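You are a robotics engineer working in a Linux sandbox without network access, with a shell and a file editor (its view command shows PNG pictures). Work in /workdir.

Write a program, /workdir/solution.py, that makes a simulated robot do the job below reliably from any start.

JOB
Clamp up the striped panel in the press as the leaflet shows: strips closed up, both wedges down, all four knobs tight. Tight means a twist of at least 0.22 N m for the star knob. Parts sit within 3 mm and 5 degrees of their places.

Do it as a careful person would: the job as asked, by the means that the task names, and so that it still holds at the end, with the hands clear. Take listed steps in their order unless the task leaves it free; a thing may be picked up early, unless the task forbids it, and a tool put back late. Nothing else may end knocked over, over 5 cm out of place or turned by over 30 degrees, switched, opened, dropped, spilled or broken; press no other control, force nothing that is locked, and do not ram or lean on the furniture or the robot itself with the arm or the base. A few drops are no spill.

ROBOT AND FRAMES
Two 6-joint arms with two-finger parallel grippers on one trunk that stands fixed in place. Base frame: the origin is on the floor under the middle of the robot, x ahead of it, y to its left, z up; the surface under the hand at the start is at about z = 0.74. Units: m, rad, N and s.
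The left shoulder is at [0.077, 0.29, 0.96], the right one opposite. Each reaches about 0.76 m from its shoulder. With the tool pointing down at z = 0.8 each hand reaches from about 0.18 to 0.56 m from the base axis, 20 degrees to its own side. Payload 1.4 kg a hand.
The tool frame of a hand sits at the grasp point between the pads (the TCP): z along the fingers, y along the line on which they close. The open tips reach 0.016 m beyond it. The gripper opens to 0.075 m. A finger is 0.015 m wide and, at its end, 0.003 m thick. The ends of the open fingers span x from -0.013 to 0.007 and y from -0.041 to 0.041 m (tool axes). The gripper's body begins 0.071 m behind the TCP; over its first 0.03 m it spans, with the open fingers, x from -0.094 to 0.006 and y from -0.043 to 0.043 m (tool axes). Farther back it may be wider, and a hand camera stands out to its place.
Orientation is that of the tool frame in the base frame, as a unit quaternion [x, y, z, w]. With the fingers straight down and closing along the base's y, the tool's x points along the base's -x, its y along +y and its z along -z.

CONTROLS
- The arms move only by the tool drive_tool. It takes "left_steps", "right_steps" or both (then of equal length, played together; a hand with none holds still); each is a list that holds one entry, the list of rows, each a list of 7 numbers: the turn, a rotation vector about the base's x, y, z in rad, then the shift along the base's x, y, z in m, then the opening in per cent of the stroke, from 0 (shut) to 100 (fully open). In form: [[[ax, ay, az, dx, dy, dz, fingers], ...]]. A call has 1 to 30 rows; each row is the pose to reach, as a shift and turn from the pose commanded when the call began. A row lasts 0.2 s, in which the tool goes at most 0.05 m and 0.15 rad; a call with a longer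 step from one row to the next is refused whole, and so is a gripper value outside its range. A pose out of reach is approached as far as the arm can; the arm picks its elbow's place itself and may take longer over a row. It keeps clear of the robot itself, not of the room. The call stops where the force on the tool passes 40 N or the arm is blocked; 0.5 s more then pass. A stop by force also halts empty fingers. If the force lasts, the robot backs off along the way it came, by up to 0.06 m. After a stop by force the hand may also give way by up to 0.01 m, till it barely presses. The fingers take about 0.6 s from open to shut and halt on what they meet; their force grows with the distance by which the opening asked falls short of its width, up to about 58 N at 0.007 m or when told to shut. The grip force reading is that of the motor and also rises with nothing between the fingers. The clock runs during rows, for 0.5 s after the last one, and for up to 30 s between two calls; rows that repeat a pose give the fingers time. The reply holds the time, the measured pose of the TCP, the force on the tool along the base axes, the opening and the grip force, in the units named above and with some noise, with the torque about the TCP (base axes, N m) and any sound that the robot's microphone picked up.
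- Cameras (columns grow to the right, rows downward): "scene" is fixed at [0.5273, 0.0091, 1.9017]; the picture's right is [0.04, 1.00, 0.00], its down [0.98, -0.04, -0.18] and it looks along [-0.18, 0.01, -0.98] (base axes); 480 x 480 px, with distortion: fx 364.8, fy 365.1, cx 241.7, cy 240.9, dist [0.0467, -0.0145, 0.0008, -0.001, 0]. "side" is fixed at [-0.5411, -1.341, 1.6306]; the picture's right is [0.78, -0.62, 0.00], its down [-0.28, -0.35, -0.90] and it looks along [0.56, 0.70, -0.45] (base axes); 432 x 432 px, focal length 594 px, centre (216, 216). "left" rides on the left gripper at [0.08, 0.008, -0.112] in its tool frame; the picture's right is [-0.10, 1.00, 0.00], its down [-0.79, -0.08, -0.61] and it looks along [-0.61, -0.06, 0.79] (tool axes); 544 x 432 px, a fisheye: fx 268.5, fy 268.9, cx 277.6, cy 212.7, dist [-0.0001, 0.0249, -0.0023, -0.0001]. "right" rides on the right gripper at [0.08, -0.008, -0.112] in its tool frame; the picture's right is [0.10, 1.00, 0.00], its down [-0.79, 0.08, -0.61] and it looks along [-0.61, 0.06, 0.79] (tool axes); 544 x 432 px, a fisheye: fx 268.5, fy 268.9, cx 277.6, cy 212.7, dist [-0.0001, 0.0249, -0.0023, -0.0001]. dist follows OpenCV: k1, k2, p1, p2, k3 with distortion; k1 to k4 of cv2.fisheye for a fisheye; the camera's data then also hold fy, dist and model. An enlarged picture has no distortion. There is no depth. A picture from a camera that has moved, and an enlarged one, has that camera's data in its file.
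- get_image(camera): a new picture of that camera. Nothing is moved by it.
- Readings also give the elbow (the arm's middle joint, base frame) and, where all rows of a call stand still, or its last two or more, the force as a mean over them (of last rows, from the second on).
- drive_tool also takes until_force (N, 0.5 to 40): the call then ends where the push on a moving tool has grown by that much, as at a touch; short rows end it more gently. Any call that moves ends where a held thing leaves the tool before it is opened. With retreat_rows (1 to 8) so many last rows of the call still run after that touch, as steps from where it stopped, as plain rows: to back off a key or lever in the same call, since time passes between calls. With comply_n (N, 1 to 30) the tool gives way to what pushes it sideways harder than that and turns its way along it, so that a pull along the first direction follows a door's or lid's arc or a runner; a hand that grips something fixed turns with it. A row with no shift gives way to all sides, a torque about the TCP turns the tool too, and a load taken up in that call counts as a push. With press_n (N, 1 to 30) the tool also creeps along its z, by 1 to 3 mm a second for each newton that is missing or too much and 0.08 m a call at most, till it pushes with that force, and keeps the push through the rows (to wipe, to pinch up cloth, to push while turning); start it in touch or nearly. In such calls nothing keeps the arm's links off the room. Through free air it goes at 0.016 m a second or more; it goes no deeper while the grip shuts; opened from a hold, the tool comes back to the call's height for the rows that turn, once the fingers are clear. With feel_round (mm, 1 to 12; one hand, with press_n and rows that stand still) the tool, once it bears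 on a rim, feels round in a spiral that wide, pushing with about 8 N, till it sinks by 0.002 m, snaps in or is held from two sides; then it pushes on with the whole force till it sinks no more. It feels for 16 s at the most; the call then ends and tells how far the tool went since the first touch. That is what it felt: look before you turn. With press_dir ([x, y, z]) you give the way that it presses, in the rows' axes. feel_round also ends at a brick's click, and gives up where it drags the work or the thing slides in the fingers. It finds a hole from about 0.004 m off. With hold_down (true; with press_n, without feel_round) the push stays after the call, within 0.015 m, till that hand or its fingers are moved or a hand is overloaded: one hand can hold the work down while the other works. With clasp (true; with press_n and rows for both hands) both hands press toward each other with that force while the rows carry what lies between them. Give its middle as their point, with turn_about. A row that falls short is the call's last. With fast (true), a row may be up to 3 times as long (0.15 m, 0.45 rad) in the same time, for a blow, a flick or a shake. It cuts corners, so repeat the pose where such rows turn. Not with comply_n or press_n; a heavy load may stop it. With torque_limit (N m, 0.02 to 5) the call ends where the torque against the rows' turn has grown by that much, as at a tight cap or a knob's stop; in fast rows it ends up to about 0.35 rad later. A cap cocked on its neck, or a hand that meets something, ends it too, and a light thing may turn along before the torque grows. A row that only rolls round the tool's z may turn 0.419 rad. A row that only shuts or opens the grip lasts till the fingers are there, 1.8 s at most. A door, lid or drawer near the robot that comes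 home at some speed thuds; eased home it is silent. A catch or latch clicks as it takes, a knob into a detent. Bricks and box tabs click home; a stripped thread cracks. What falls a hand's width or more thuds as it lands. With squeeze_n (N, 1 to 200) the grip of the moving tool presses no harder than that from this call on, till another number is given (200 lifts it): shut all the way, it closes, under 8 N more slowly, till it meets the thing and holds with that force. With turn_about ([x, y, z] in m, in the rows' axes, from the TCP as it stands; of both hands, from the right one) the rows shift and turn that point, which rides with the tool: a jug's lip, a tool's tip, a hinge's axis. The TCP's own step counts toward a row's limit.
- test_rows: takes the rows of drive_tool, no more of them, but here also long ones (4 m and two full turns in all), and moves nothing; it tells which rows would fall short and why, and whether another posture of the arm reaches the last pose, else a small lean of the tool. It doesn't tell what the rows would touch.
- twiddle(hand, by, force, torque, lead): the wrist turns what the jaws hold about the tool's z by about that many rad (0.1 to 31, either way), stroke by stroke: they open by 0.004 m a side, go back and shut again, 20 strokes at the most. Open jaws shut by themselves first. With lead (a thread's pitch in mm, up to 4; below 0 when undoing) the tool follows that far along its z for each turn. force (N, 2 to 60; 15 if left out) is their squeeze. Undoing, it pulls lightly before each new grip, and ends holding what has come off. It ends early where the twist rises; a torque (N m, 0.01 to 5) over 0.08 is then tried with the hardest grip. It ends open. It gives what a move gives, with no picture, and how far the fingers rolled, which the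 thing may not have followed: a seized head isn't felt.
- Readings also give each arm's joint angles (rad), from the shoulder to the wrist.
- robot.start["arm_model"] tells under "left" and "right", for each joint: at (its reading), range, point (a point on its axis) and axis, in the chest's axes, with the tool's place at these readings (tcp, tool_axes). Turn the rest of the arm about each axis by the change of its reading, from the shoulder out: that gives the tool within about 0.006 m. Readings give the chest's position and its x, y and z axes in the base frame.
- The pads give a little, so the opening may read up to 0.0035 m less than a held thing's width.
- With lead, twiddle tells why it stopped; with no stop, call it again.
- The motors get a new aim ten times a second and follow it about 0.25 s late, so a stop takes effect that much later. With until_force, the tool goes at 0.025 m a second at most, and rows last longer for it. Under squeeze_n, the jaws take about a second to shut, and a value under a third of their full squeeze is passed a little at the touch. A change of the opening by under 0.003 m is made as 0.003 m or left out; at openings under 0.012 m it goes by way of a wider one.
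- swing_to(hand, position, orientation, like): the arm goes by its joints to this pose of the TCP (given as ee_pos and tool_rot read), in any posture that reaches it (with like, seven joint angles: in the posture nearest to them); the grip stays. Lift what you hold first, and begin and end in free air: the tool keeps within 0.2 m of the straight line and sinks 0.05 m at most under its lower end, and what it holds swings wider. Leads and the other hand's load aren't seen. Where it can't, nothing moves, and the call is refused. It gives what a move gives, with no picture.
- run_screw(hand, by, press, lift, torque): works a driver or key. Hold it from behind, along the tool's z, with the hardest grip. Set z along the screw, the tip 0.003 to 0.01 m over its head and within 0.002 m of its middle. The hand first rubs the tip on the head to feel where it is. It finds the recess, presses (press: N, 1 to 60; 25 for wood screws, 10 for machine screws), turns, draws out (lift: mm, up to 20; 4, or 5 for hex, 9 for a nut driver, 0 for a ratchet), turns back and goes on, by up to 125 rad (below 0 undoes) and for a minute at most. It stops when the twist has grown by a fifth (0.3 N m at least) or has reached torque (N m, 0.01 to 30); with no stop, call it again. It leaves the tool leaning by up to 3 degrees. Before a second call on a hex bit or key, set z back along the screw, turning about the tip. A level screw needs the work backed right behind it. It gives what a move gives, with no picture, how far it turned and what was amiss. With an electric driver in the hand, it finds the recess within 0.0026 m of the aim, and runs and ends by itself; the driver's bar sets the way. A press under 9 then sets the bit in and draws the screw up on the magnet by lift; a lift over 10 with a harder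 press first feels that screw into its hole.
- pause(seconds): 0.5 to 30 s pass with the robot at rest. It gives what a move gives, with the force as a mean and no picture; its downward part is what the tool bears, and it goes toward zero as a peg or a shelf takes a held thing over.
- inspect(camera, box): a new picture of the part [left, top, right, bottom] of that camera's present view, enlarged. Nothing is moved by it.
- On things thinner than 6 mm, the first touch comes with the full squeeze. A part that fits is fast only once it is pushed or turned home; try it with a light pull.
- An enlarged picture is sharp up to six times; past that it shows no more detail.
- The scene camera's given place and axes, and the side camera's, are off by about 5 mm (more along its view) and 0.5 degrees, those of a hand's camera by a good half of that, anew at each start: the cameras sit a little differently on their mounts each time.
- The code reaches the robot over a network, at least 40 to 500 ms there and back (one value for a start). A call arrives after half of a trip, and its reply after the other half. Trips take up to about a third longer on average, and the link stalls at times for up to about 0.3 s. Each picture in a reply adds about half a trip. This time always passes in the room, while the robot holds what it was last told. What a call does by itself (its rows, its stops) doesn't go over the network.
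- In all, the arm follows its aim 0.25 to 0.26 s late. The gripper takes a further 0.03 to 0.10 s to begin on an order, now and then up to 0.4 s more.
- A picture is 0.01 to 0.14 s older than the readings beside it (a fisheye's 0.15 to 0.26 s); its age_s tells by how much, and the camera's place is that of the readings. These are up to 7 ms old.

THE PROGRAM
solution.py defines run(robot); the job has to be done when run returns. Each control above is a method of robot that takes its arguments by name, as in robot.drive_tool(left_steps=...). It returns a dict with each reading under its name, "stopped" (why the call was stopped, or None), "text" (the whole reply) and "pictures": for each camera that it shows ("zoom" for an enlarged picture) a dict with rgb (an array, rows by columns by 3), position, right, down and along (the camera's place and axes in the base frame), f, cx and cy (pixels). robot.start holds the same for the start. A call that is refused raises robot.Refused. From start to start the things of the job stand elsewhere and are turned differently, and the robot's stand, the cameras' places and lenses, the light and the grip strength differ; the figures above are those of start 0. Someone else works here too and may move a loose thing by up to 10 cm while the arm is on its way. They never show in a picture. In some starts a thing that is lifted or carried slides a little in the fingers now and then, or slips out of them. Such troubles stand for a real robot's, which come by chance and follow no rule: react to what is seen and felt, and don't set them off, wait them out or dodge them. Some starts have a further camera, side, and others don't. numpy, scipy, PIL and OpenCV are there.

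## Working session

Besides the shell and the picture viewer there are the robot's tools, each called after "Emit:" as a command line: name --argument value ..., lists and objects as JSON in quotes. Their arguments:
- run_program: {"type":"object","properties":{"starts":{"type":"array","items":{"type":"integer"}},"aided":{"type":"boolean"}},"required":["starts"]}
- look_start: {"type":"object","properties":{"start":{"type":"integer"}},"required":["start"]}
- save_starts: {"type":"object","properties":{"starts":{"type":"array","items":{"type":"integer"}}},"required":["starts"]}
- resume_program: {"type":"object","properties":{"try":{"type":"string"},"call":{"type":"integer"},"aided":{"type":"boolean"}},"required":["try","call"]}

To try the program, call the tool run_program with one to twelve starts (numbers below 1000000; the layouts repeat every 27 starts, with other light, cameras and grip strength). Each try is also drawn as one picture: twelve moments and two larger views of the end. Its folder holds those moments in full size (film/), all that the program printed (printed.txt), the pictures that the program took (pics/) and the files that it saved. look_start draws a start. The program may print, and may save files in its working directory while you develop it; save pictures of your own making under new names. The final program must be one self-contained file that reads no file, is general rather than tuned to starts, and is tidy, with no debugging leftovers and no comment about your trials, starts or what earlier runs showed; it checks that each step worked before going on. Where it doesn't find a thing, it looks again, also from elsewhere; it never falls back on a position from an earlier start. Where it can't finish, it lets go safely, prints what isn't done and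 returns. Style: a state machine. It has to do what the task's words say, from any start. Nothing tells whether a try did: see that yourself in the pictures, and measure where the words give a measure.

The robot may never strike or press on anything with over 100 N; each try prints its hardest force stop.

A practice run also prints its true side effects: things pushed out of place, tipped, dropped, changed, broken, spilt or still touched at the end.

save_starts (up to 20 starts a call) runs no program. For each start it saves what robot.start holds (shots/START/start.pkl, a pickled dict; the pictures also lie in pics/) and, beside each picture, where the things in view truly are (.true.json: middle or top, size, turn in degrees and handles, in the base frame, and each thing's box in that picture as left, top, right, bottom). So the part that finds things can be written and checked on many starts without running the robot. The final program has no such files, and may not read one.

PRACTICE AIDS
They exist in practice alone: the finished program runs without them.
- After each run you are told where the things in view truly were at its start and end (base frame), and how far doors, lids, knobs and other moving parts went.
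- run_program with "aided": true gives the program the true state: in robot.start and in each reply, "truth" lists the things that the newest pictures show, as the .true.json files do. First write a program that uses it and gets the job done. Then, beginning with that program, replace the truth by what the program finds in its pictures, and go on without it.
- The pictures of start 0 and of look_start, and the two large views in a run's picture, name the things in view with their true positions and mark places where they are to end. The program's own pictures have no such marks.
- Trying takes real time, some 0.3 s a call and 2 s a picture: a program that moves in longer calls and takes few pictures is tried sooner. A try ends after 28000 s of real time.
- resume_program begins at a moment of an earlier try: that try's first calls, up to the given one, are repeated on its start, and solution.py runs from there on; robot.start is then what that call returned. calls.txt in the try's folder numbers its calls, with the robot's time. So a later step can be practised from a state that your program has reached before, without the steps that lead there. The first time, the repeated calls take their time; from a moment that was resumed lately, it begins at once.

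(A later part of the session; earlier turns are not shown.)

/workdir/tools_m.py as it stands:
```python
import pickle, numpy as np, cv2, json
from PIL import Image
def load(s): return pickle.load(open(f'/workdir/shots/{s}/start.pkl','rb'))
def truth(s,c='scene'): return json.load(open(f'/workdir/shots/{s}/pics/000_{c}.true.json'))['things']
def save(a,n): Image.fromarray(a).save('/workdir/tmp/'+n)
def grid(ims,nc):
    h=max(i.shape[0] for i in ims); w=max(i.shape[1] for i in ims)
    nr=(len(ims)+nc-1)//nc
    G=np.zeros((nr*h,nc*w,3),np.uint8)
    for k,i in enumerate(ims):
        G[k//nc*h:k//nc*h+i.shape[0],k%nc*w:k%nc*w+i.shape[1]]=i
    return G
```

```bash
cd /workdir; sed -n 1,110p src/e_survey.py; grep -n "def find_loose" -A75 src/e_survey.py
```

```text
# ---------------------------------------------------------------- surveying the bench

WEIGHT = {"wide ash": 1.0, "narrow ash": 0.65, "wide walnut": 0.8, "narrow walnut": 0.6, "bar": 1.0, "wedge": 0.2, "knob": 0.2}
COUNT = {"wide ash": 2, "narrow ash": 2, "wide walnut": 1, "narrow walnut": 2, "bar": 2, "wedge": 2, "knob": 4}
CELL = 0.002
# Each wood against the mat, in logarithms: its brightness, its red over green and its green over blue.
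WOODS = {"ash": (0.84, 0.22, 0.06), "walnut": (0.03, 0.40, 0.04), "bar": (0.53, 0.36, 0.25)}


# The tilts toward +x, each after a spin, at which a small part comes to rest when it topples.
TOPPLED = {"wedge": [(np.pi / 2, 0), (1.416, np.pi), (np.pi / 2, np.pi / 2), (np.pi / 2, -np.pi / 2), (np.pi, 0)],
           "knob": [(np.pi / 4, np.pi / 6), (np.pi / 2, np.pi / 6), (np.pi, np.pi / 6)]}


def grounded(shape, R):
    """The pose with that turn in which the shape lies on z = 0, centred over the origin."""
    return Pose(-(R @ shape.middle) * [1, 1, 0] - (shape.skin @ R[2]).min() * Z, R)


def rests(kind):
    """The ways in which a part can lie: as it should, and then toppled or, if it is long, on its edge."""
    turns = [rot(tilt * Y) @ rot(spin * Z) for tilt, spin in TOPPLED[kind]] if kind in TOPPLED else [rot(np.pi / 2 * X)]
    return [Pose()] + [grounded(SHAPES[kind], R) for R in turns]


RESTS = {kind: rests(kind) for kind in WEIGHT}


def all_round(place, rests, turns=8):
    """Poses on the level place for each of the rests, turned every way."""
    return [Pose.flat(*place, 2 * np.pi * k / turns) @ rest for rest in rests for k in range(turns)]


class Thing:
    def __init__(self, kind, pose, shape=None):
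        self.kind, self.pose, self.shape, self.weight = kind, pose, shape or SHAPES[kind], WEIGHT.get(kind, 0)
        self.sighted = self.examined = self.settled = False
        self.turn_known, self.misses, self.taken_from = kind not in ("wide ash", "wedge"), 0, None
        self.stud, self.turned, self.twist, self.drag = None, 0.0, 0.0, []

    @property
    def doubt(self):
        """How far off its pose may be; less once a hand's camera has sighted it."""
        return lying(0.001, 0.0003 / self.shape.radius + 0.003) * (1 if self.sighted else 2.5) if self.weight else FIXED

    @property
    def middle(self):
        return self.pose(self.shape.middle)

    @property
    def rest(self):
        """How the thing lies: its pose in a level frame under it."""
        return min(RESTS[self.kind], key=lambda rest: (self.pose @ rest.inv).tilt)

    @property
    def toppled(self):
        return self.rest.tilt > 0

    @property
    def place(self):
        return (self.pose @ self.rest.inv).p

    @property
    def off_bench(self):
        return self.place[2] > BENCH + 0.006

    def holds(self, points):
        return np.any([depth_in(self.pose.inv(points), solid) > 0 for solid in self.shape.solids], 0)

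    def gap(self, shape, pose, beyond):
        """How near another shape at that pose comes to this thing."""
        return gap_between(self.shape, shape, self.pose.inv @ pose, beyond)


def grid(reach_x, reach_y, step):
    return np.array([[x, y, 0] for x in np.arange(-reach_x, reach_x, step) for y in np.arange(-reach_y, reach_y, step)])


def sweep(view, camera, shape, poses, shifts):
    """The one of the poses, with the one of the shifts, at which the shape's edges best meet those in the picture."""
    best = (-1, None)
    for pose in poses:
        eye = pose.inv(camera.p)
        P, T = shape.edges(eye)
        keep = np.flatnonzero(~shape.hides(P, eye))
        keep = keep[::len(keep) // 150 + 1]
        C = camera.inv(pose(P[keep]))
        tangent = np.einsum("nij,nj->ni", view.gradient(C), T[keep] @ pose.R.T @ camera.R)
        facing = np.round(np.arctan2(tangent[:, 0], -tangent[:, 1]) * 8 / np.pi).astype(int) % 8
        uv = np.round(view.pixels(C + (shifts @ camera.R)[:, None])).astype(int).clip(0, view.size - 1)
        score = np.exp(-view.edge_maps[facing, uv[..., 1], uv[..., 0]] ** 2 / 3).mean(1)
        best = max(best, (score.max(), pose.shifted(shifts[score.argmax()])), key=lambda e: e[0])
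    return best[1]


def prism(outline, height):
    """An upright solid on the bench over the outline."""
    foot = outline * [1, 1, 0] + BENCH * Z
    return Shape(curves=[line_samples(a + height * Z, b + height * Z, 0.01) for a, b in zip(foot, np.roll(foot, 1, 0))],
                 solids=[np.r_[foot, foot + height * Z]])


def blur(image, sigma):
    return cv2.GaussianBlur(np.float32(image), (0, 0), sigma)


class Plan:
    """The scene camera's pictures, redrawn from straight above at one height and sorted by colour against the mat."""
253:    def find_loose(self, press, placed):
254-        """The leaflet, the parts not yet in the press, and whatever else is on the mat; places that gave trouble count for less."""
255-        found = self.find_leaflet(press)
256-        plan = Plan(self.views, self.camera, press.pose.p[:2] - [0.27, 0.66], 0.018)
257-        for thing in [press] + placed + found:
258-            plan.known |= plan.shadow(thing.shape, thing.pose, 2)
259-        taken = np.zeros(plan.known.shape, bool)
260-
261-        def wanted(kind):
262-            return sum(other.kind == kind for other in found + placed) < COUNT[kind]
263-
264-        def long(shifts, turns):
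265-            woods = {kind.split()[-1] for kind in COUNT if kind not in TOPPLED and wanted(kind)}
266-            rods = [(wood, pose) for wood in sorted(woods) for pose in plan.rods(wood, 0.272 if wood == "bar" else 0.24)]
267-            return [(kind, pose @ Pose.flat(shift, 0, 0, turn) @ rest, lying(0.004, 0.015)) for wood, pose in rods
268-                    for kind in COUNT if kind.endswith(wood) and wanted(kind) for shift, turn, rest in product(shifts, turns, RESTS[kind])]
269-
270-        def standing(kind):
271-            if kind == "knob":
272-                return [(kind, pose, lying(0.0015, 0.3)) for pose in plan.rings()]
273-            return [(kind, pose, lying(0.003, 0.2)) for place in plan.lumps(kind, 0.014)
274-                    for pose in all_round(place + 0.015 * (self.camera.p - place) * [1, 1, 0], [Pose()])]
275-
276-        def toppled(kind):
277-            places = plan.lumps(kind, 0.014) + [pose.p for pose in plan.rings() if kind == "knob"]
278-            return [(kind, pose, lying(0.004, 0.2)) for place in places for pose in all_round(place, RESTS[kind][1:])]
279-
280-        def choose(guesses, least):
281-            rated = []
282-            for kind, pose, spread in guesses:
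283-                thing, agree = self.fit(kind, pose, spread, [press] + found)
284-                doubts = sum(np.linalg.norm(place - thing.place) < 0.05 for place in self.doubted)
285-                rated.append((agree + plan.fills(thing) - 0.1 * thing.toppled - 0.15 * doubts, thing))
286-                note("  guess", kind, thing.pose.p[:2] * 1e3, round(np.degrees(thing.pose.yaw)), round(agree, 2), round(plan.fills(thing), 2))  #D
287-            for quality, thing in sorted(rated, key=lambda e: -e[0]):
288-                if quality > least and wanted(thing.kind) and taken[plan.shadow(thing.shape, thing.pose)].mean() < 0.4:
289-                    found.append(thing)
290-                    thing.quality = quality  #D
291-                    taken[plan.shadow(thing.shape, thing.pose)] = True
292-                    plan.known |= plan.shadow(thing.shape, thing.pose, 1)
293-
294-        choose(long([0], [0]), 1.5)
295-        choose(long([-0.012, 0, 0.012], [-0.07, -0.035, 0, 0.035, 0.07]), 1.0)
296-        for kind in ("knob", "wedge"):
297-            choose(standing(kind), 1.5)
298-        choose([guess for kind in TOPPLED if wanted(kind) for guess in standing(kind) + toppled(kind)], 1.0)
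299-        self.plan = plan  #D
300-        self.mat = faces(np.r_[plan.outline - Z, plan.outline + Z])
301-        return found + [Thing("stranger", Pose(), prism(outline, 0.12)) for outline in plan.strangers()]
```

```bash
cd /workdir; python - <<'E'
import glob,os
from PIL import Image, ImageDraw
d='080_start473'
im=Image.new('RGB',(1500,900))
for k,n in enumerate((103,108,113,131)):
    p=Image.open(f'runs/{d}/pics/{n}_left.png').convert('RGB').crop((200,0,350,310)).resize((375,775),Image.LANCZOS)
    p=p.point(lambda v:min(255,int(255*(v/255)**0.6)))
    im.paste(p,(k*375,0))
im.save('tmp/mont.png')
E
grep -n "walnut\|TONGUE\|tongue" src/a_base.py | head
```

```text
202:STRIP_HALF, STRIP_HEIGHT, TONGUE = 0.120, 0.018, 0.004
222:def strip_shape(width, tongues=False):
225:    if tongues:
226:        boxes.append(box(-STRIP_HALF, STRIP_HALF, -width / 2 - TONGUE, width / 2 + TONGUE, 0.006, 0.012))
260:          "wide walnut": strip_shape(0.028, True), "narrow walnut": strip_shape(0.020, True),
```

View /workdir/tmp/mont.png

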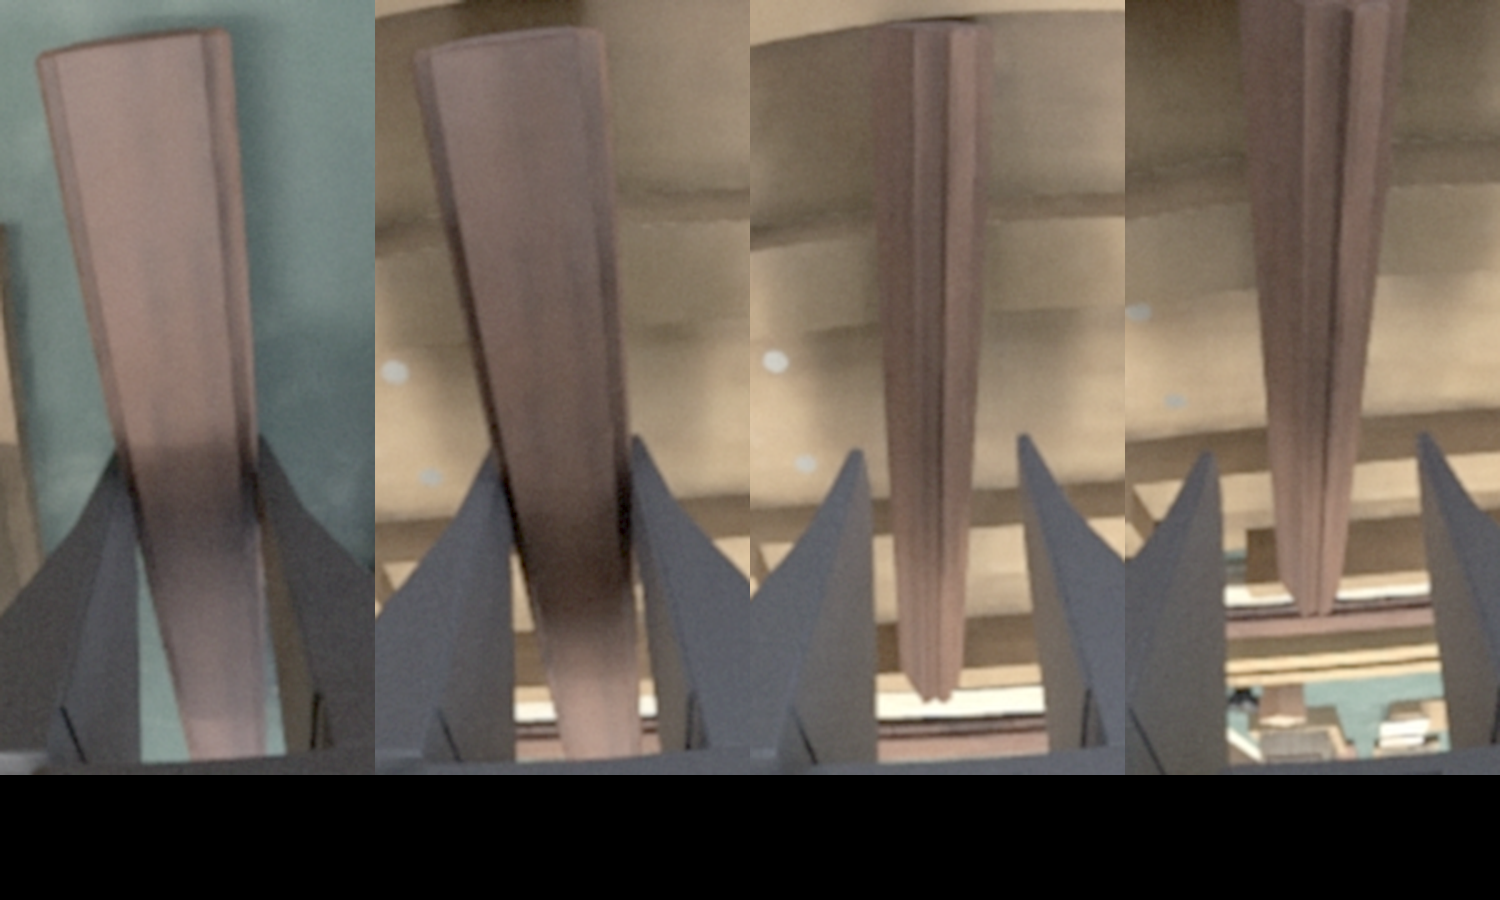

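```bash
cd /workdir; for s in 475 478; do echo == $s; awk '{c=substr($4,1,1); if($4=="swing_to") printf " S%s(%ds) ",$1,$2; else printf "%s", c}' runs/080_start$s/calls.txt | fold -w 220; echo; done
```

```text
== 475
 S1(1s)  S2(3s) giiiiiiiiiddppgidd S21(48s) dppgdpgdpgdd S34(80s) dppgidpgidpgddddpgddpgdddppgdd S65(139s) dpgdd S71(151s) d S73(159s) giiiiiiiiddpgddddpgdpgdddppgdppgdddpgddpgdpgdd S120(244s) dppgd S126(260s) giiiiiiiid
pgdddddpgdpgdddppgdd S157(320s) dpgdddpgdpgdpgddddppgdpgdddppgdpgdddpgdpgdppgddddpgdpgdddppgdppgdddpgdpgdd S232(452s) dpgddddpgddpgdddpgdd S253(494s) dpgdddpgddpgddpgdpgd S274(529s) ddpgddddpgddpgdddppgdd S297(580s) dpgd
ddpgddpgddppgddpgddpgdpgd S327(626s) dpgidpgddddpgdpgdddpgdd S351(675s) ddpgdddpgddpgdpgdpgdd S373(710s) d S375(717s) giiiiiiiiddpgdd S391(764s) dpgddddpgidpgiddddpgdpgddddpgidpgidpgiddpgiddppgiddpgiddppgiddpgiddpgidpgid
ddpgidpgidppgdpdpdpdppgidpgiddddd S500(931s) dpgdpgddddppgidpgidpgiddpgiddppgidpgiddpgiddpgiddpgidpgiddpgiddpgiddpgidpgidddpgid S583(1035s) dpgidppgidpgidppgidpgidppgidppgiddppgddddpgdpgidpgidddpgdpgddddpgdpgiddpgidpgidd
dpgddppgddddpgidpgiddpgiddppgidpgidddpgidppgddddpgidppgidpdppgidpdppgidppgidpdpdpppgidpgidppgdpdpdpdppgidpgiddddpgddddpgidpgidpgidddpgidpgidpgddddppgidppgidpgidddpgidpgiddddddddddddddddddddddddddddddddddddddddddddddddddd
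ddddddddddddpgidppgiddddddddddddddddddddddddddddddddddddddddddddddddddddddddddddddppgidppgidppdpdpdpdpdpdpdpdpdpdpdpdpdppdpdpdpdppdpdpdpdppdpdpdpdpdppdpdpdpdpdpdpdppdpdpdpdpdpdpdpdpdpdpdpdpdpdpdpdpdpdpdpdppdpdpdpdpdpdpdp
dpdpdpdpdppdpdpdpdpdpdpdpdpdpdpdpdpdpdpdpdppdpdpdpdppdpdpdpdpdpdpdpdpdpdpdpdpdpdpdpdpdpdpdpdpdpdpdpdpdppdpdpdpdpdppdpdpdpdpdpdpppdpdpdpdpdpdpdpdpdpdpdpdpdpdpdpdpdpdpdpdpdpdpdpdppdpdpdpdpdpdpdpdpdpdpdpdppdpdpdpdpdpdpdpdpd
pdpdpdpdpdpdpdpdpdpdpdpdpdpdpdppdpdpdpdppdpdpdpdppdpdpdpdpdpdpdpdpdpdpdpdpdpdpdpdpdpdpdpdpdpdpdpdpdpdpdpdpdpdpdpdppdpdpdpdpdpdpdpdpdpdpdpdpdpdpdpdpdpdpdpdpdpdppdpdpdpdpdpdpdpdpdpdppdpdpdpdpdpdpdpdpdpdpdpdppdpdpdpdpdpdpdp
dpdpdpdpdpddpppgidpgidddddddddddddddddddddddddddddddddddddddddddddddddddddddddddddddddddddddddddddddddddddddddddddddddddddddddddddddddddddppgidpgiddddddddddddddddddddddddddddddddddddddppgidpppgidppdpdpdpdpdpdpdpdpdpdpdpd
pdpdpdpdpdpdpdpdpdpdpdpdpdpdppdpdpdpdpdpdpdpdpdpdppdpdpdpdpdpdpdpdpdpdpdpdpddpdpddpppgidpgidddddddddddddddddddddddddpgidppgidddddddddddddddddddddddddddpgidpgidddddddddddpgidpppgidpdpdppdpdpdpdpdpdpdpdpdpdpdpdppgidpgidddd
dddddddpgidpgidddddddddddpgidpgipgd S2019(3622s) ddpgipgdd S2029(3644s) 
== 478
 S1(1s)  S2(3s) giiiiiiiiiddppgdpgidd S24(47s) dpgdpgdpgdd S36(79s) dpgidpgidppgdddddpgddpgdddpgdd S67(139s) dpgdddppgddpgdppgdd S87(184s) dpgddddpgddpgdddppgdd S109(233s) dppgdddppgdpgdpgddddpgdpgdddpgdpgdddpgdpgdpgdddd
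pgdpgdddpgdpgdddppgdpgd S181(371s) dpgddddppgddppgdddpgdd S204(420s) dpgdddpgddpgddpgdpgd S225(461s) dppgdddddpgdpgdddpgdd S247(508s) dpgdddppgddpgddppgddpgdpgd S274(554s) dpgdddddpgdpgdddppgdppgdddpgddpgddpgdpgdd S316(6
28s) dpppgdpgdpgddddpgidppgiddddpgdppgddddppgidpgidpgiddpgidpgidddpgidpgdddddpgidppgdddddpgidpgiddddpgdppgddddpgidpgidpgidpgidddpgidppgddddpgdpgiddpgidpgidddpgdpgddddpgdppgiddpgidpgidddpgdpgddddpgidpgiddpgidpgidddpgidpgd
dddpgidppgiddpgiddpgiddpgiddpgiddpgidpgidddpgiddpgddddpgidpgiddpgidpgidddpgiddppgdpdpdpdpdppgidpgidpgidddpgidpgiddddddddddddddddddddddddddddddddddddddddddddddddddddddddddddddpgidpgiddddddddddddddddddddddddddddddddddddddd
dddddddddddddddddddddddppgidpgidddddd S789(1600s) dddd S794(1613s) dddd S799(1627s) dddd S804(1640s) dddd S809(1655s) dddd S814(1668s) dddd S819(1681s) dddd S824(1695s) dddd S829(1708s) dddd S834(1722s) dddd S839(1736s) 
dddd S844(1750s) dddd S849(1765s) dddddddd S858(1791s) dddd S863(1804s) dddd S868(1818s) dddddddd S877(1844s) dddd S882(1858s) dddd S887(1872s) dddd S892(1885s) dddd S897(1897s) ddpgidpgidddddd S913(1927s) dddddddd S922(
1956s) dddd S927(1970s) dddddddd S936(1999s) dddddddddddd S949(2040s) dddd S954(2056s) dddd S959(2071s) dddddddd S968(2101s) dddd S973(2115s) dddddddddddd S986(2158s) ddddddpgidpgiddddddddddd S1011(2206s) ddddddddd S1021
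(2229s) dddddddddppgidpgiddddddddd S1048(2280s) ddddddd S1056(2298s) ddddddd S1064(2317s) dddddddpgidpgiddddddddddddddddddddddddpgidpgidddddddddddddddddddddddddddpgidpgidddddddddddpgidpgidddddddddddpgidppgiddddddddpgidpg
iddddddddddpgidpgipgd S1216(2617s) ddpgipgd S1225(2639s) 
```

```bash
cd /workdir; cat tmp/w5.sh; cat dev.py | head -80; ls runs/080_start478/pics | grep -v json | grep -v "_left\|_right" | sed 's/.png//' | tr '\n' ' ' | fold -w 220
```

```text
#!/bin/bash
for d in runs/$1_start*; do echo -n "${d#runs/}: "; grep -E '^strip 6 short|wedge in|wedge low|wedge let go|wedge stands|^TRUTH|TROUBLE' $d/notes.txt | awk '/^strip 6/{s=$0;n++;next} {if(s){print s; print n; s=""} print}' | sed -E 's/([0-9]\.[0-9])[0-9]+/\1/g; s/  +/ /g; s/\[ /[/g; s/ \]/]/g; s/strip 6 short ([^ ]*) slack (\[[^]]*\]).*/s6 \2/; s/TRUTH.*(we.*we.*)/T \1/; s/SLACK //; s/wedge //; s/stands ([^ ]*) .*/st \1/' | uniq | tr '\n' '|' | sed 's/| /|/g' | cut -c1-700; echo; done
import sys,pickle,time,json; sys.path.insert(0,'/workdir')
from core import *
from tools_m import *
np.set_printoptions(precision=2,suppress=True,linewidth=190,legacy="1.25")
KIND={'wide ash strip':'wide ash','narrow ash strip':'narrow ash','wide walnut strip':'wide walnut','narrow walnut strip':'narrow walnut','oak clamping bar':'bar','press wedge':'wedge','star knob':'knob'}
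def true_things(T):
    out=[]
    for t in T:
        k=KIND.get(t['name'])
        if k: out.append((k,Pose.flat(t['centre'][0],t['centre'][1],t['foot_top_z'][0],np.radians(t['yaw'])+(np.pi/2 if k=='bar' else np.pi/6 if k=='knob' else 0))))
    return out
def draw(m,k=0,scale=2,crop=None):
    v=m.views[k]; im=cv2.resize(v.rgb,None,fx=scale,fy=scale,interpolation=cv2.INTER_CUBIC)
    for item,view,P,T,w in m.groups:
        if view is v:
            for u,w_ in (v.pixels(item.local(P))+.5)*scale-.5:
                if 1<=u<im.shape[1]-1 and 0<=w_<im.shape[0]-1: im[max(int(w_+.5)-1,0):int(w_+.5)+1,int(u+.5)-1:int(u+.5)+1]=(0,255,255) if not item.rides else (255,0,255)
    return im
import os,traceback
class Counted:
    def __init__(s,robot,n=0): s._r,s.n,s.start,s.Refused=robot,n,robot.start,robot.Refused; s.last=robot.start
    def __getattr__(s,k):
        f=getattr(s._r,k)
        def g(**kw):
            s.n+=1; r=f(**kw)
            if 'clock' in r: s.last=r
            extra=[l for l in r['text'].split('\n') if any(w in l.lower() for w in ('sound','click','thud','crack','heard','stopp','short'))]
            if extra or k in('twiddle',): note('CALL',s.n,k,extra if k!='twiddle' else r['text'][:300])
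            return r
        return g
def checkpoint(job,name):
    r=job.robot; job.robot=None
    for h in job.hands: h.robot=None
    pickle.dump((job,r.n,DEV.n),open(f'ck_{name}.pkl','wb')); attach(job,r); note('CHECKPOINT',name,'call',r.n,'clock',r.last.get('clock'))
def attach(job,r):
    job.robot=r
    for h in job.hands: h.robot=r
def restore(robot,path):
    job,n,DEV.n=pickle.load(open('/workdir/runs/'+path,'rb')); attach(job,Counted(robot,n))
    for t in job.things: t.shape=SHAPES[t.kind]
    return job
def start_no(): return int(os.getcwd().split('start')[-1].split('_')[0])
def true_world(job):
    for h in job.hands: h.park()
    T=job.robot.get_image(camera='scene')['truth']; s=start_no()%27; pp=pickle.load(open('/workdir/tmp/presspos.pkl','rb'))[s]
    job.press=Thing('press',Pose.flat(.415+.05*round((pp[0]-.415)/.05),-.07+.05*round((pp[1]+.07)/.05),BENCH))
    job.things=[job.press]+[Thing(k,p@Pose.flat(0,0,0,np.pi/2) if k=='wedge' else p) for k,p in true_things(T)]
def tell(job,h,kind='star knob',near=None):
    T=job.robot.get_image(camera=h.name)['truth']; near=h.tool.p if near is None else near
    t=min([t for t in T if t['name']==kind],key=lambda t:np.linalg.norm(np.subtract(t['centre'],near)),default=None)
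    note('   TRUTH',t and {k:v for k,v in t.items() if k not in('name','size','box')})
def attach(job,r):
    job.robot=job.survey.robot=r
    for h in job.hands: h.robot=r
def checkpoint(job,name):
    r=job.robot; attach(job,None); v,job.survey.views=job.survey.views,[]; p,job.survey.plan=getattr(job.survey,'plan',None),None
    pickle.dump((job,r.n,DEV.n),open(f'ck_{name}.pkl','wb')); attach(job,r); job.survey.views,job.survey.plan=v,p
def restore(robot,path):
    job,n,DEV.n=pickle.load(open(glob.glob('/workdir/runs/'+path)[0],'rb')); attach(job,Counted(robot,n))
    for t in job.things: t.shape=SHAPES.get(t.kind,t.shape)
    return job
import glob
def hook(job,state):
    checkpoint(job,job.robot.n)
    if state is State.RECOVER:
        for h in job.hands:
            if not h.parked: job.robot.get_image(camera=h.name)
        job.robot.get_image(camera='scene')
DEV.hook=staticmethod(hook)
def rep(job,tag=''):
    T=job.robot.get_image(camera='scene').get('truth',[]); o=job.press.pose.p; o=np.array([.415+.05*round((o[0]-.415)/.05),-.07+.05*round((o[1]+.07)/.05),.74])
    note('TRUTH',tag,' '.join('%s%s'%(t['name'].split()[-1][:2],np.round((t['centre']-o)*1e3).astype(int).tolist()) for t in sorted(T,key=lambda t:(t['name'].split()[-1],-t['centre'][0])) if t['centre'][2]>.77 and abs(t['centre']-o)[:2].max()<.15).replace(', ',','))
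class Halt(Exception): pass
def hook(job,state):
    checkpoint(job,job.robot.n)
    if state is State.RECOVER:
        for h in job.hands:
            if not h.parked: job.robot.get_image(camera=h.name)
        job.robot.get_image(camera='scene')
    if state.name in getattr(DEV,'report',()): rep(job)
000_scene 000_side 003_scene 004_zoom 005_zoom 006_zoom 007_zoom 008_zoom 009_zoom 010_zoom 012_zoom 013_zoom 025_zoom 050_zoom 055_zoom 1061_zoom 1066_zoom 1101_zoom 1105_zoom 1142_zoom 1146_zoom 1173_zoom 1177_zoom 120
8_zoom 1212_zoom 1226_zoom 1230_zoom 1244_zoom 1249_zoom 1261_zoom 1265_zoom 1278_zoom 1282_zoom 1291_zoom 378_zoom 383_zoom 402_zoom 406_zoom 410_zoom 415_zoom 420_zoom 426_zoom 437_zoom 450_zoom 454_zoom 471_zoom 476_z
oom 480_zoom 484_zoom 490_zoom 505_zoom 510_zoom 514_zoom 533_zoom 539_zoom 543_zoom 558_zoom 562_zoom 568_zoom 572_zoom 578_zoom 588_zoom 593_zoom 599_zoom 604_zoom 609_zoom 614_zoom 619_zoom 623_zoom 629_zoom 641_zoom 
645_zoom 650_zoom 654_zoom 660_zoom 679_zoom 683_zoom 687_zoom 693_zoom 697_zoom 765_zoom 770_zoom 838_zoom 842_zoom 966_zoom 970_zoom 
```

```bash
cd /workdir; cat > tmp/zm.py <<'E'
import glob,os,sys
from PIL import Image, ImageDraw
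d,a,b=sys.argv[1],int(sys.argv[2]),int(sys.argv[3])
num=lambda f:int(os.path.basename(f).split('_')[0])
fs=sorted([f for f in glob.glob(f'runs/{d}/pics/*zoom.png') if a<=num(f)<=b],key=num)[:20]
W=320
im=Image.new('RGB',(W*5,W*((len(fs)+4)//5)))
for k,f in enumerate(fs):
    p=Image.open(f).convert('RGB').resize((W,W)); ImageDraw.Draw(p).text((4,4),os.path.basename(f),fill=(255,255,0)); im.paste(p,(k%5*W,k//5*W))
im.save('tmp/mont.png'); print(len(fs))
E
python tmp/zm.py 080_start478 400 540
```

```text
19
```

View /workdir/tmp/mont.png

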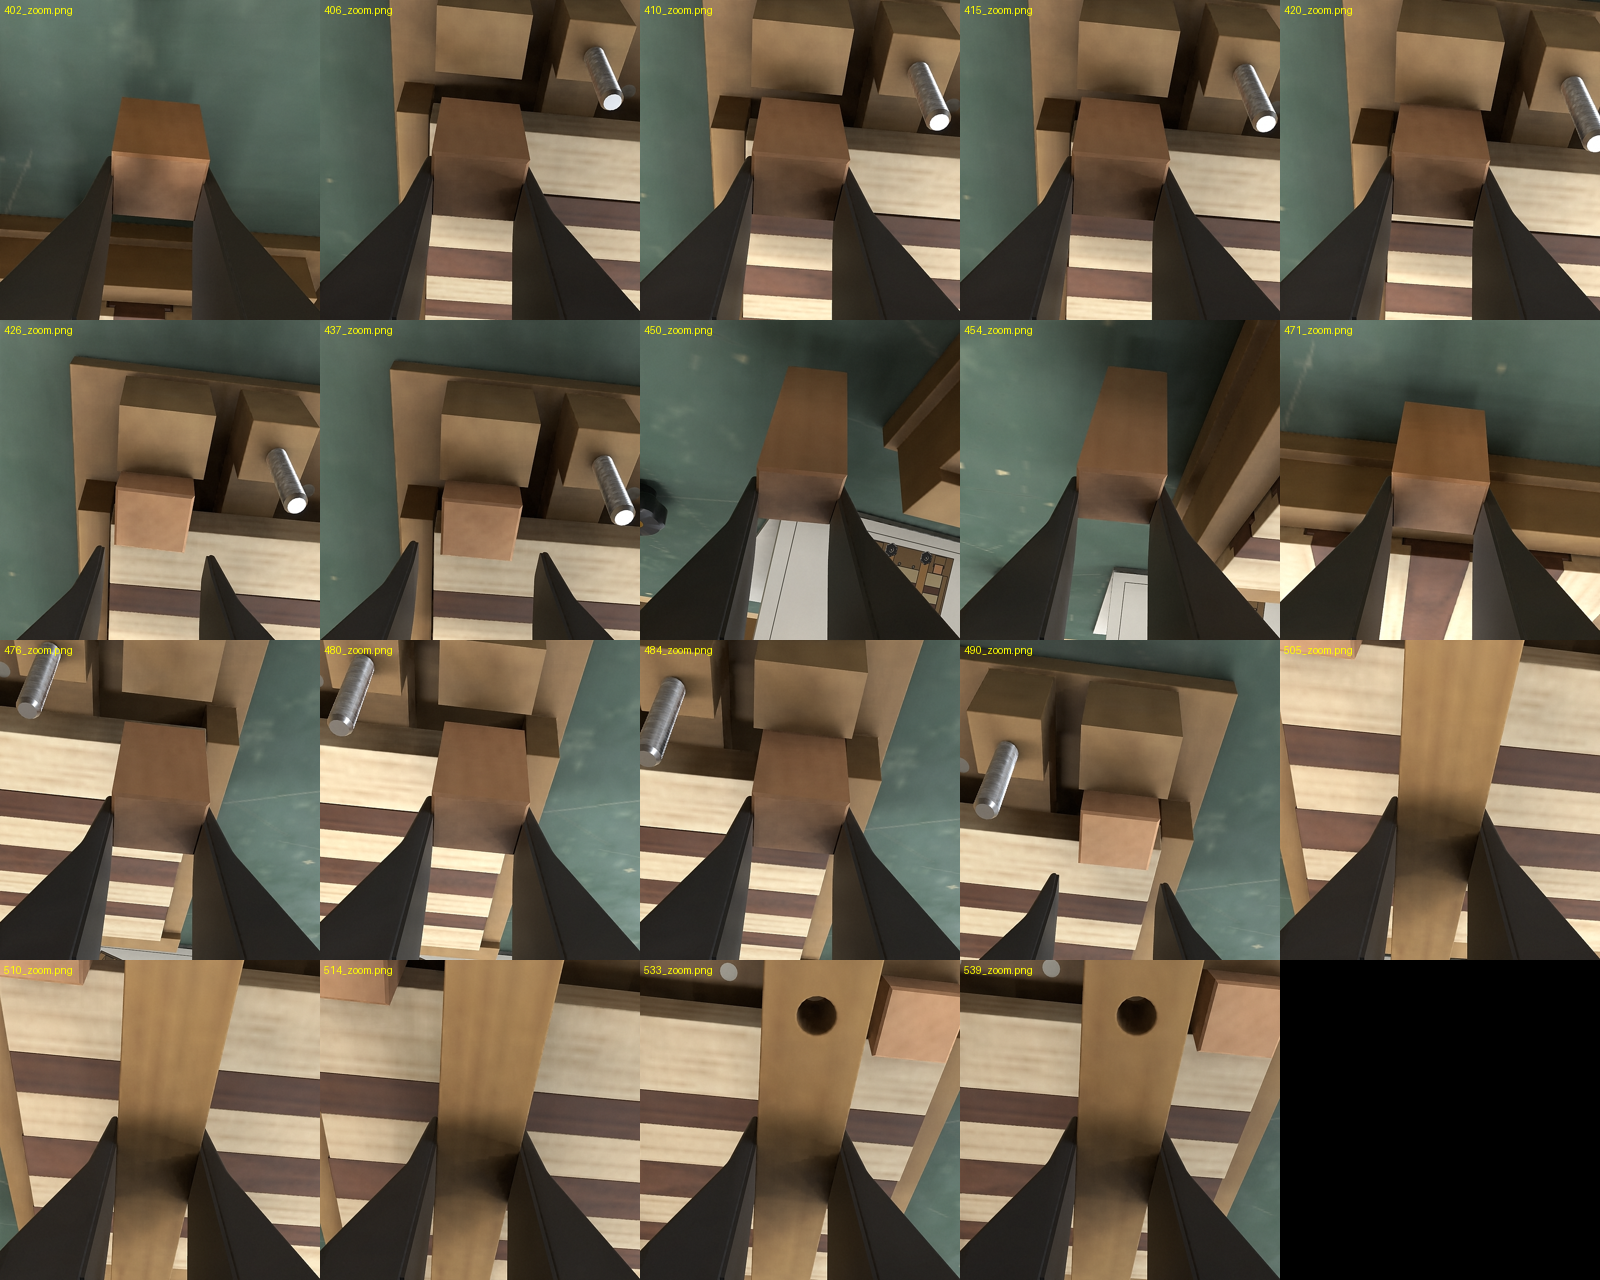

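```bash
cd /workdir; cat src/d_hand.py; grep -n "class View" -A32 src/a_base.py; cat tools_m.py | head -30; cat runs/080_start478/pics/420_zoom.json
```

```text
# ---------------------------------------------------------------- one arm

STROKE = 0.075
MOUNT = {"left": Pose((0.08, 0.008, -0.1117), rot([-0.4961, -0.5473, 1.6017])),
         "right": Pose((0.08, -0.008, -0.1113), rot([-0.5330, -0.4837, 1.4156]))}
PLAY = np.array([3.2, 1.0, 0.2, 0.6, 1.4, 1.0]) * 1e-3
FRICTION = np.array([4.5, 15.5, 9.0, 9.5, 9.7, 7.7]) * 1e-3
USUAL_LEAD = np.array([-FRICTION, FRICTION]) + [0, -0.0007, -0.0023, 0.0009, 0, 0]
STIFFNESS = np.array([80.0, 80.0, 80.0, 10.0, 10.0, 10.0])
STRETCHED = 0.75
FLEX = np.array([0, 0.83, 0.12, 6.9, 7.8, 0]) * 1e-3
# What the readings leave out: joint offsets, the base's and the tip's twist, a passing twist, the wrist's flex.
ERROR_MEAN = np.r_[0, 3, 3, 22, 0, 0, 6, 0, -2, 0, -15, 0, np.zeros(13)] * 1e-3
PASSING = np.r_[[0.5] * 3, [1.7] * 3] * 1e-3
ERROR_SPREAD = np.r_[np.r_[5, 7, 4, 35, 16, 30, 15, 13, 6, 7, 9, 12, 2.5, 2.5, 2.5, 6, 6, 6] * 1e-3, PASSING, 2.5e-3]

FINGER_OUTLINES = np.array([[[3.8, 0.1, 15.2], [-4.4, 0, 15.0], [-6.7, 0, 14.4], [-19.0, 0, 0.2], [-31.0, 0.7, -13.4]],
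                            [[3.8, 0.1, 15.2], [6.5, 1.5, 12.4], [6.4, 2.9, 5.2], [6.7, 6.4, -15.4], [8.8, 11.2, -29.7]]]) * 1e-3
FINGER_SECTIONS = np.array([[-6, 5, 2, 16], [-13, 7, 3, 8], [-33, 7, 6.5, -15], [-80, 10, 26, -68]]) * 1e-3
TRUNK = Shape([box(-0.1, 0.165, -0.436, 0.436, 0.795, 0.857)],
              solids=[post(SHOULDER_X, s * SHOULDER_Y, 0.06, 0.857, 1.0) for s in (-1, 1)], step=0.01)
# The room that the robot itself keeps free round a hand, whatever its opening.
BULK = Shape([box(-0.095, 0.010, -0.062, 0.062, -0.085, -0.042)], step=0.01, solids=[
    np.r_[box(-0.013, 0.007, -0.047, 0.047, 0.015, 0.016), box(-0.06, 0.01, -0.062, 0.062, -0.043, -0.042)],
    box(-0.085, -0.005, -0.045, 0.045, -0.21, -0.085), box(0.06, 0.103, -0.022, 0.022, -0.133, -0.1)])
_HANDS = {}


class Trouble(Exception):
    """A step did not go as planned."""


def hand_shape(width):
    """The gripper and its camera in the tool's frame, with the fingers' outlines as edges."""
    key = round(width, 4)
    if key not in _HANDS:
        solids = [box(-0.094, 0.010, -0.045, 0.045, -0.105, -0.066), box(-0.085, -0.005, -0.04, 0.04, -0.21, -0.105),
                  box(-0.0105, 0.0105, -0.027, 0.027, -0.023, -0.001) @ rot(0.657 * Y) + [0.08, 0, -0.1115]]
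        curves = []
        for s in (-1, 1):
            sections = [[[x, s * (key / 2 + y), z] for x in (x0, x1) for y in (0, thick)] for x0, x1, thick, z in FINGER_SECTIONS]
            solids += [np.array(sections[0] + sections[1] + sections[2]), np.array(sections[2] + sections[3])]
            for outline in (FINGER_OUTLINES + [0, key / 2, 0]) * [1, s, 1]:
                curves += [line_samples(a, b, 0.001) for a, b in zip(outline, outline[1:])]
        _HANDS[key] = shape = Shape(curves=curves, solids=solids)
        shape.skin = np.r_[shape.corners, shape.P[::5]]
    return _HANDS[key]


def gravity_torque(side, q):
    tool, points, axes = chain(side, q)
    centres = np.r_[(points[1:4] + points[2:5]) / 2, tool([[-0.044, 0, -0.09]])]
    carried = np.array([11.8, 9.8, 4.4, 9.8]) * (np.arange(6)[:, None] <= [1, 2, 3, 5])
    lever = carried @ centres - carried.sum(1)[:, None] * points
    return axes[:, 1] * lever[:, 0] - axes[:, 0] * lever[:, 1]


class Hand:
    """Moves one arm by its joints, and learns from its camera where the readings are wrong."""

    def __init__(self, robot, name):
        self.robot, self.name, self.side = robot, name, SIDE[name]
        self.mount, self.lens = MOUNT[name], View(robot.start["pictures"][name])
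        self.rest = Pose((0.08, 0.47 * self.side, 1.0), tool_axes(1.45 * self.side))
        self.errors, self.cov = ERROR_MEAN.copy(), np.diag(ERROR_SPREAD ** 2)
        self.lead = USUAL_LEAD
        self.q = np.delete(robot.start[name + "_joint angles"], 2)
        self._read(robot.start)
        self.aim, self.looked_at = self.motors.copy(), self.q
        self.opening, self.parked = STROKE, False
        self.held = self.grasp = self.slip = None

    def _read(self, reply):
        q = np.delete(reply[self.name + "_joint angles"], 2)
        told = Pose(reply[self.name + "_ee_pos"], Rotation.from_quat(reply[self.name + "_tool_rot"]).as_matrix())
        weight = np.r_[[5e3] * 3, [1e3] * 3]
        self.motors = q + np.linalg.lstsq(np.r_[jacobian(self.side, q) * weight[:, None], np.eye(6) * 2e3],
                                          np.r_[forward(self.side, q).twist_to(told) * weight, np.zeros(6)], rcond=None)[0]
        self.q = np.clip(self.q, self.motors - PLAY, self.motors + PLAY)
        self.width = reply[self.name + "_grip_width"]
        self.force, self.moment = np.array(reply[self.name + "_ft_force"]), np.array(reply[self.name + "_moment"])

    def _heed(self, reply):
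        """Take the readings of a call; after a stop the robot aims at where the arm has got to."""
        self._read(reply)
        if reply["stopped"] or "is now the measured one" in reply["text"]:
            self.aim = self.motors.copy()
            raise Trouble(f"the {self.name} arm stopped: {reply['stopped']}")

    # ---- where the tool truly is

    def _model(self, errors):
        base = Pose().nudged(errors[6:12], shoulder(self.side))
        return base, Pose.of(errors[12:18] + errors[18:24]), FLEX + np.eye(6)[3] * errors[24]

    def tool_at(self, q, errors=None):
        errors = self.errors if errors is None else errors
        base, tip, flex = self._model(errors)
        return base @ forward(self.side, q + errors[:6] + flex * gravity_torque(self.side, q)) @ tip

    @property
    def tool(self):
        return self.tool_at(self.q)

    def solve(self, pose, room=0.0):
        """The joint readings that bring the tool to this pose, or None."""
        base, tip, flex = self._model(self.errors)
        q = inverse(self.side, base.inv @ pose @ tip.inv)
        if q is not None:
            q = q - self.errors[:6]
            q = q - flex * gravity_torque(self.side, q)
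        return q if joint_room(q) >= room else None

    def trunk_gap(self, q, held=None, grasp=None):
        """How near the hand, and what it holds, come to the robot's own trunk."""
        told = forward(self.side, q)
        bodies = [(BULK, told)] + ([(held.shape, told @ grasp)] if held else [])
        return min(gap_between(TRUNK, shape, pose, 0.02) for shape, pose in bodies)

    def picture(self, zoom=None):
        if zoom is None:
            return View(self.robot.get_image(camera=self.name)["pictures"][self.name])
        return View(self.robot.inspect(camera=self.name, box=zoom)["pictures"]["zoom"])

    def box_round(self, point, size):
        """The part of the camera's view, so many pixels wide, that shows the point."""
        middle = np.clip(self.lens.pixels((self.tool @ self.mount).inv(point)), size / 2, self.lens.size - size / 2)
        return [int(a) for a in (*(middle - size / 2), *(middle + size / 2))]

    def camera_spread(self):
        """The camera's expected pose and the twists by which the errors may move it."""
        keep = np.exp(-np.linalg.norm(self.q - self.looked_at) / 0.4 - 0.1)
        fade = np.r_[np.ones(18), [keep] * 6, 1]
        self.errors, self.looked_at = self.errors * fade, self.q
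        self.cov = self.cov * np.outer(fade, fade) + np.diag(np.r_[np.zeros(18), (1 - keep ** 2) * PASSING ** 2, 0])
        camera = self.tool @ self.mount
        return camera, np.array([camera.twist_to(self.tool_at(self.q, self.errors + 0.01 * e) @ self.mount) / 0.01
                                 for e in np.linalg.cholesky(self.cov).T]).T

    def learn(self, match):
        root, own = np.linalg.cholesky(self.cov), match.own
        n = len(root)
        self.errors = self.errors + root @ match.z[own][:n]
        self.cov = root @ (match.cov[own, own][:n, :n] + 1e-4 * np.eye(n)) @ root.T

    def find_fingers(self):
        """Measure the camera's place on its mount from the fingers' outlines."""
        fingers = Item(hand_shape(self.width), Pose(), outline=True)
        match = Match([self.picture([180, 130, 376, 286])], MOUNT[self.name], loose(0.0025, 0.004), [fingers]).search(4, 2400)
        if fingers.agree > 0.6:
            self.mount = match.camera
        note("fingers", fingers.agree)  #D

    # ---- moving

    def settle(self):
        """Wait until the arm stands still."""
        for _ in range(5):
            before = forward(self.side, self.motors)
            self._heed(self.robot.pause(seconds=0.5))
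            if np.linalg.norm(forward(self.side, self.motors).p - before.p) < 0.0006:
                return
            note("  still moving", (forward(self.side, self.motors).p - before.p) * 1e3, self.q[2])  #D

    def park(self):
        if not self.parked:
            self.anchor(self.rest)
            self.parked = True

    def anchor(self, told):
        """Swing to a pose of the readings, which also makes the commanded pose known again."""
        turn, aim = Rotation.from_matrix(told.R).as_quat(), inverse(self.side, told)
        try:
            self._heed(self.robot.swing_to(hand=self.name, position=told.p.tolist(), orientation=turn.tolist(),
                                           like=np.insert(aim, 2, 0).tolist()))
        except self.robot.Refused as refusal:
            self.aim = self.motors.copy()
            raise Trouble(f"the {self.name} arm cannot swing: {refusal}")
        self.aim = aim

    def _drive(self, aims, **options):
        """Command these joint angles, one a row, with more rows wherever a step is too long."""
        poses = [forward(self.side, self.aim)]
        for a, b in zip([self.aim] + aims, aims):
            step = poses[-1].twist_to(forward(self.side, b))
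            n = int(max(np.linalg.norm(step[:3]) / 0.043, np.linalg.norm(step[3:]) / 0.13)) + 1
            poses += [forward(self.side, a + (b - a) * (k + 1) / n) for k in range(n)]
        fingers = float(np.clip(100 * self.opening / STROKE, 0, 100))
        self.parked = False
        for first in range(0, len(poses) - 1, 30):
            rows = [np.roll(poses[first].twist_to(pose), 3).tolist() + [fingers] for pose in poses[first + 1:first + 31]]
            reply = self.robot.drive_tool(**{self.name + "_steps": [rows]}, **options)
            self._heed(reply)
            if "out of reach" in reply["text"]:
                self.anchor(poses[first:first + 31][-1])
        self.aim = aims[-1]
        if self.aim[2] < STRETCHED:
            self.settle()

    def _give(self, q, force):
        """How far the joints' aims must lie ahead for the tool to exert this force and moment."""
        force = np.array(force, float)
        if self.held:
            tool, weight = forward(self.side, q), self.held.weight * Z
            force += np.r_[weight, np.cross(tool.R @ self.grasp(self.held.shape.middle), weight)]
        return jacobian(self.side, q).T @ force / STIFFNESS

    def can_push(self, pose, force):
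        q = self.solve(pose)
        if q is None:
            return False
        aim = q + self._give(q, force)
        return joint_room(aim) > -0.02 and self.trunk_gap(aim) > 0.005

    def follow(self, path, force=np.zeros(6), ramp=None, learn=0.25, **options):
        """Run through joint angles, leading each joint by its play and friction, and end exerting the force."""
        last, motors, aims = self.q, self.motors, []
        lead = np.clip(self.aim - motors - self._give(last, np.zeros(6)), *self.lead)
        for k, q in enumerate(path):
            moves = np.abs(q - last) > 4e-4
            ahead = np.where(moves, q + PLAY * np.sign(q - last), motors)
            lead = np.clip(lead + 5 * (ahead - motors), *self.lead)
            last, motors = np.where(moves, q, last), ahead
            aims.append(motors + lead + self._give(q, force * min((k + 1) / (ramp or len(path)), 1)))
        self._drive(aims, **options)
        note("move", self.name, len(path), "dq", (self.q - path[-1]) * 1e3, "dp", (self.tool.p - self.tool_at(path[-1]).p) * 1e3, "F", self.force, self.moment, "w", self.width)  #D
        change = -learn * np.clip(self.motors - motors, -0.01, 0.01) * (self.lead == lead)
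        self.lead = np.clip(self.lead + change, USUAL_LEAD - 0.006, USUAL_LEAD + 0.006)

    def line(self, start, poses, step, turn=0.08):
        """Joint angles along straight lines through the poses, or None if any is out of reach."""
        path = []
        for a, b in zip([start] + list(poses), poses):
            twist = a.twist_to(b)
            n = int(max(np.linalg.norm(twist[:3]) / step, np.linalg.norm(twist[3:]) / turn)) + 1
            path += [self.solve(a.nudged(twist * (k + 1) / n), -0.04) for k in range(n)]
        return None if any(q is None for q in path) else path

    def move(self, *poses, step=0.008, **options):
        path = self.line(self.tool, poses, step)
        if path is None:
            raise Trouble(f"the {self.name} arm cannot reach")
        self.follow(path, **options)

    def arrive(self, pose, last):
        """Go on to the pose, allowing for the miss at the last one; near full stretch the arm follows loosely."""
        for _ in range(2):
            miss = self.tool.p - last.p
            last = pose.shifted(-np.clip(miss, -0.008, 0.008) * np.clip(np.linalg.norm(miss) / 0.002 - 0.6, 0, 0.8))
            self.move(last if self.solve(last, -0.04) is not None else pose, step=0.004)
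            if np.linalg.norm(self.tool.p - pose.p) < 0.0025:
                return

    def set_opening(self, width):
        self.opening = min(width, STROKE)
        self._drive([self.aim])
266:class View:
267-    """One picture with its lens; points are given in the camera's own frame."""
268-
269-    def __init__(self, picture):
270-        u, _, v = np.linalg.svd(np.array([picture["right"], picture["down"], picture["along"]], float).T)
271-        self.given = Pose(picture["position"], u @ v)
272-        self.rgb = np.asarray(picture["rgb"])
273-        self.focal = np.array([picture["f"], picture.get("fy", picture["f"])], float)
274-        self.centre = np.array([picture["cx"], picture["cy"]], float)
275-        self.dist = np.array(picture.get("dist", np.zeros(5)), float)
276-        self.fisheye = picture.get("model") == "fisheye"
277-        self.size = np.array(self.rgb.shape[1::-1])
278-        self._smooth = self._maps = None
279-
280-    def pixels(self, C):
281-        k, xy = self.dist, C[..., :2]
282-        if self.fisheye:
283-            r = np.linalg.norm(xy, axis=-1)
284-            t = np.arctan2(r, C[..., 2])
285-            s = t * t
286-            n = xy * (t * (1 + s * (k[0] + s * (k[1] + s * (k[2] + s * k[3])))) / np.maximum(r, 1e-9))[..., None]
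287-        else:
288-            n = xy / np.maximum(C[..., 2:], 1e-4)
289-            s = np.minimum((n * n).sum(-1, keepdims=True), 2)
290-            n = n * (1 + s * (k[0] + s * (k[1] + s * k[4])) + 2 * (n @ k[[3, 2]])[..., None]) + s * k[[3, 2]]
291-        return n * self.focal + self.centre
292-
293-    def shows(self, C, margin=4):
294-        uv = self.pixels(C)
295-        inside = (C[..., 2] > 0.03) & np.all((uv > margin) & (uv < self.size - 1 - margin), -1)
296-        return inside & (np.linalg.norm(uv - self.centre, axis=-1) < 1.1 * self.focal[0]) if self.fisheye else inside
297-
298-    def gradient(self, C):
import pickle, numpy as np, cv2, json
from PIL import Image
def load(s): return pickle.load(open(f'/workdir/shots/{s}/start.pkl','rb'))
def truth(s,c='scene'): return json.load(open(f'/workdir/shots/{s}/pics/000_{c}.true.json'))['things']
def save(a,n): Image.fromarray(a).save('/workdir/tmp/'+n)
def grid(ims,nc):
    h=max(i.shape[0] for i in ims); w=max(i.shape[1] for i in ims)
    nr=(len(ims)+nc-1)//nc
    G=np.zeros((nr*h,nc*w,3),np.uint8)
    for k,i in enumerate(ims):
        G[k//nc*h:k//nc*h+i.shape[0],k%nc*w:k%nc*w+i.shape[1]]=i
    return G
{"position": [0.323, -0.1762, 0.9266], "right": [-0.0768, 0.9969, 0.0126], "down": [0.6941, 0.0443, 0.7186], "along": [0.7158, 0.0639, -0.6953], "f": 724.8, "cx": 263.9, "cy": 375.7, "age_s": 0.205}
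```

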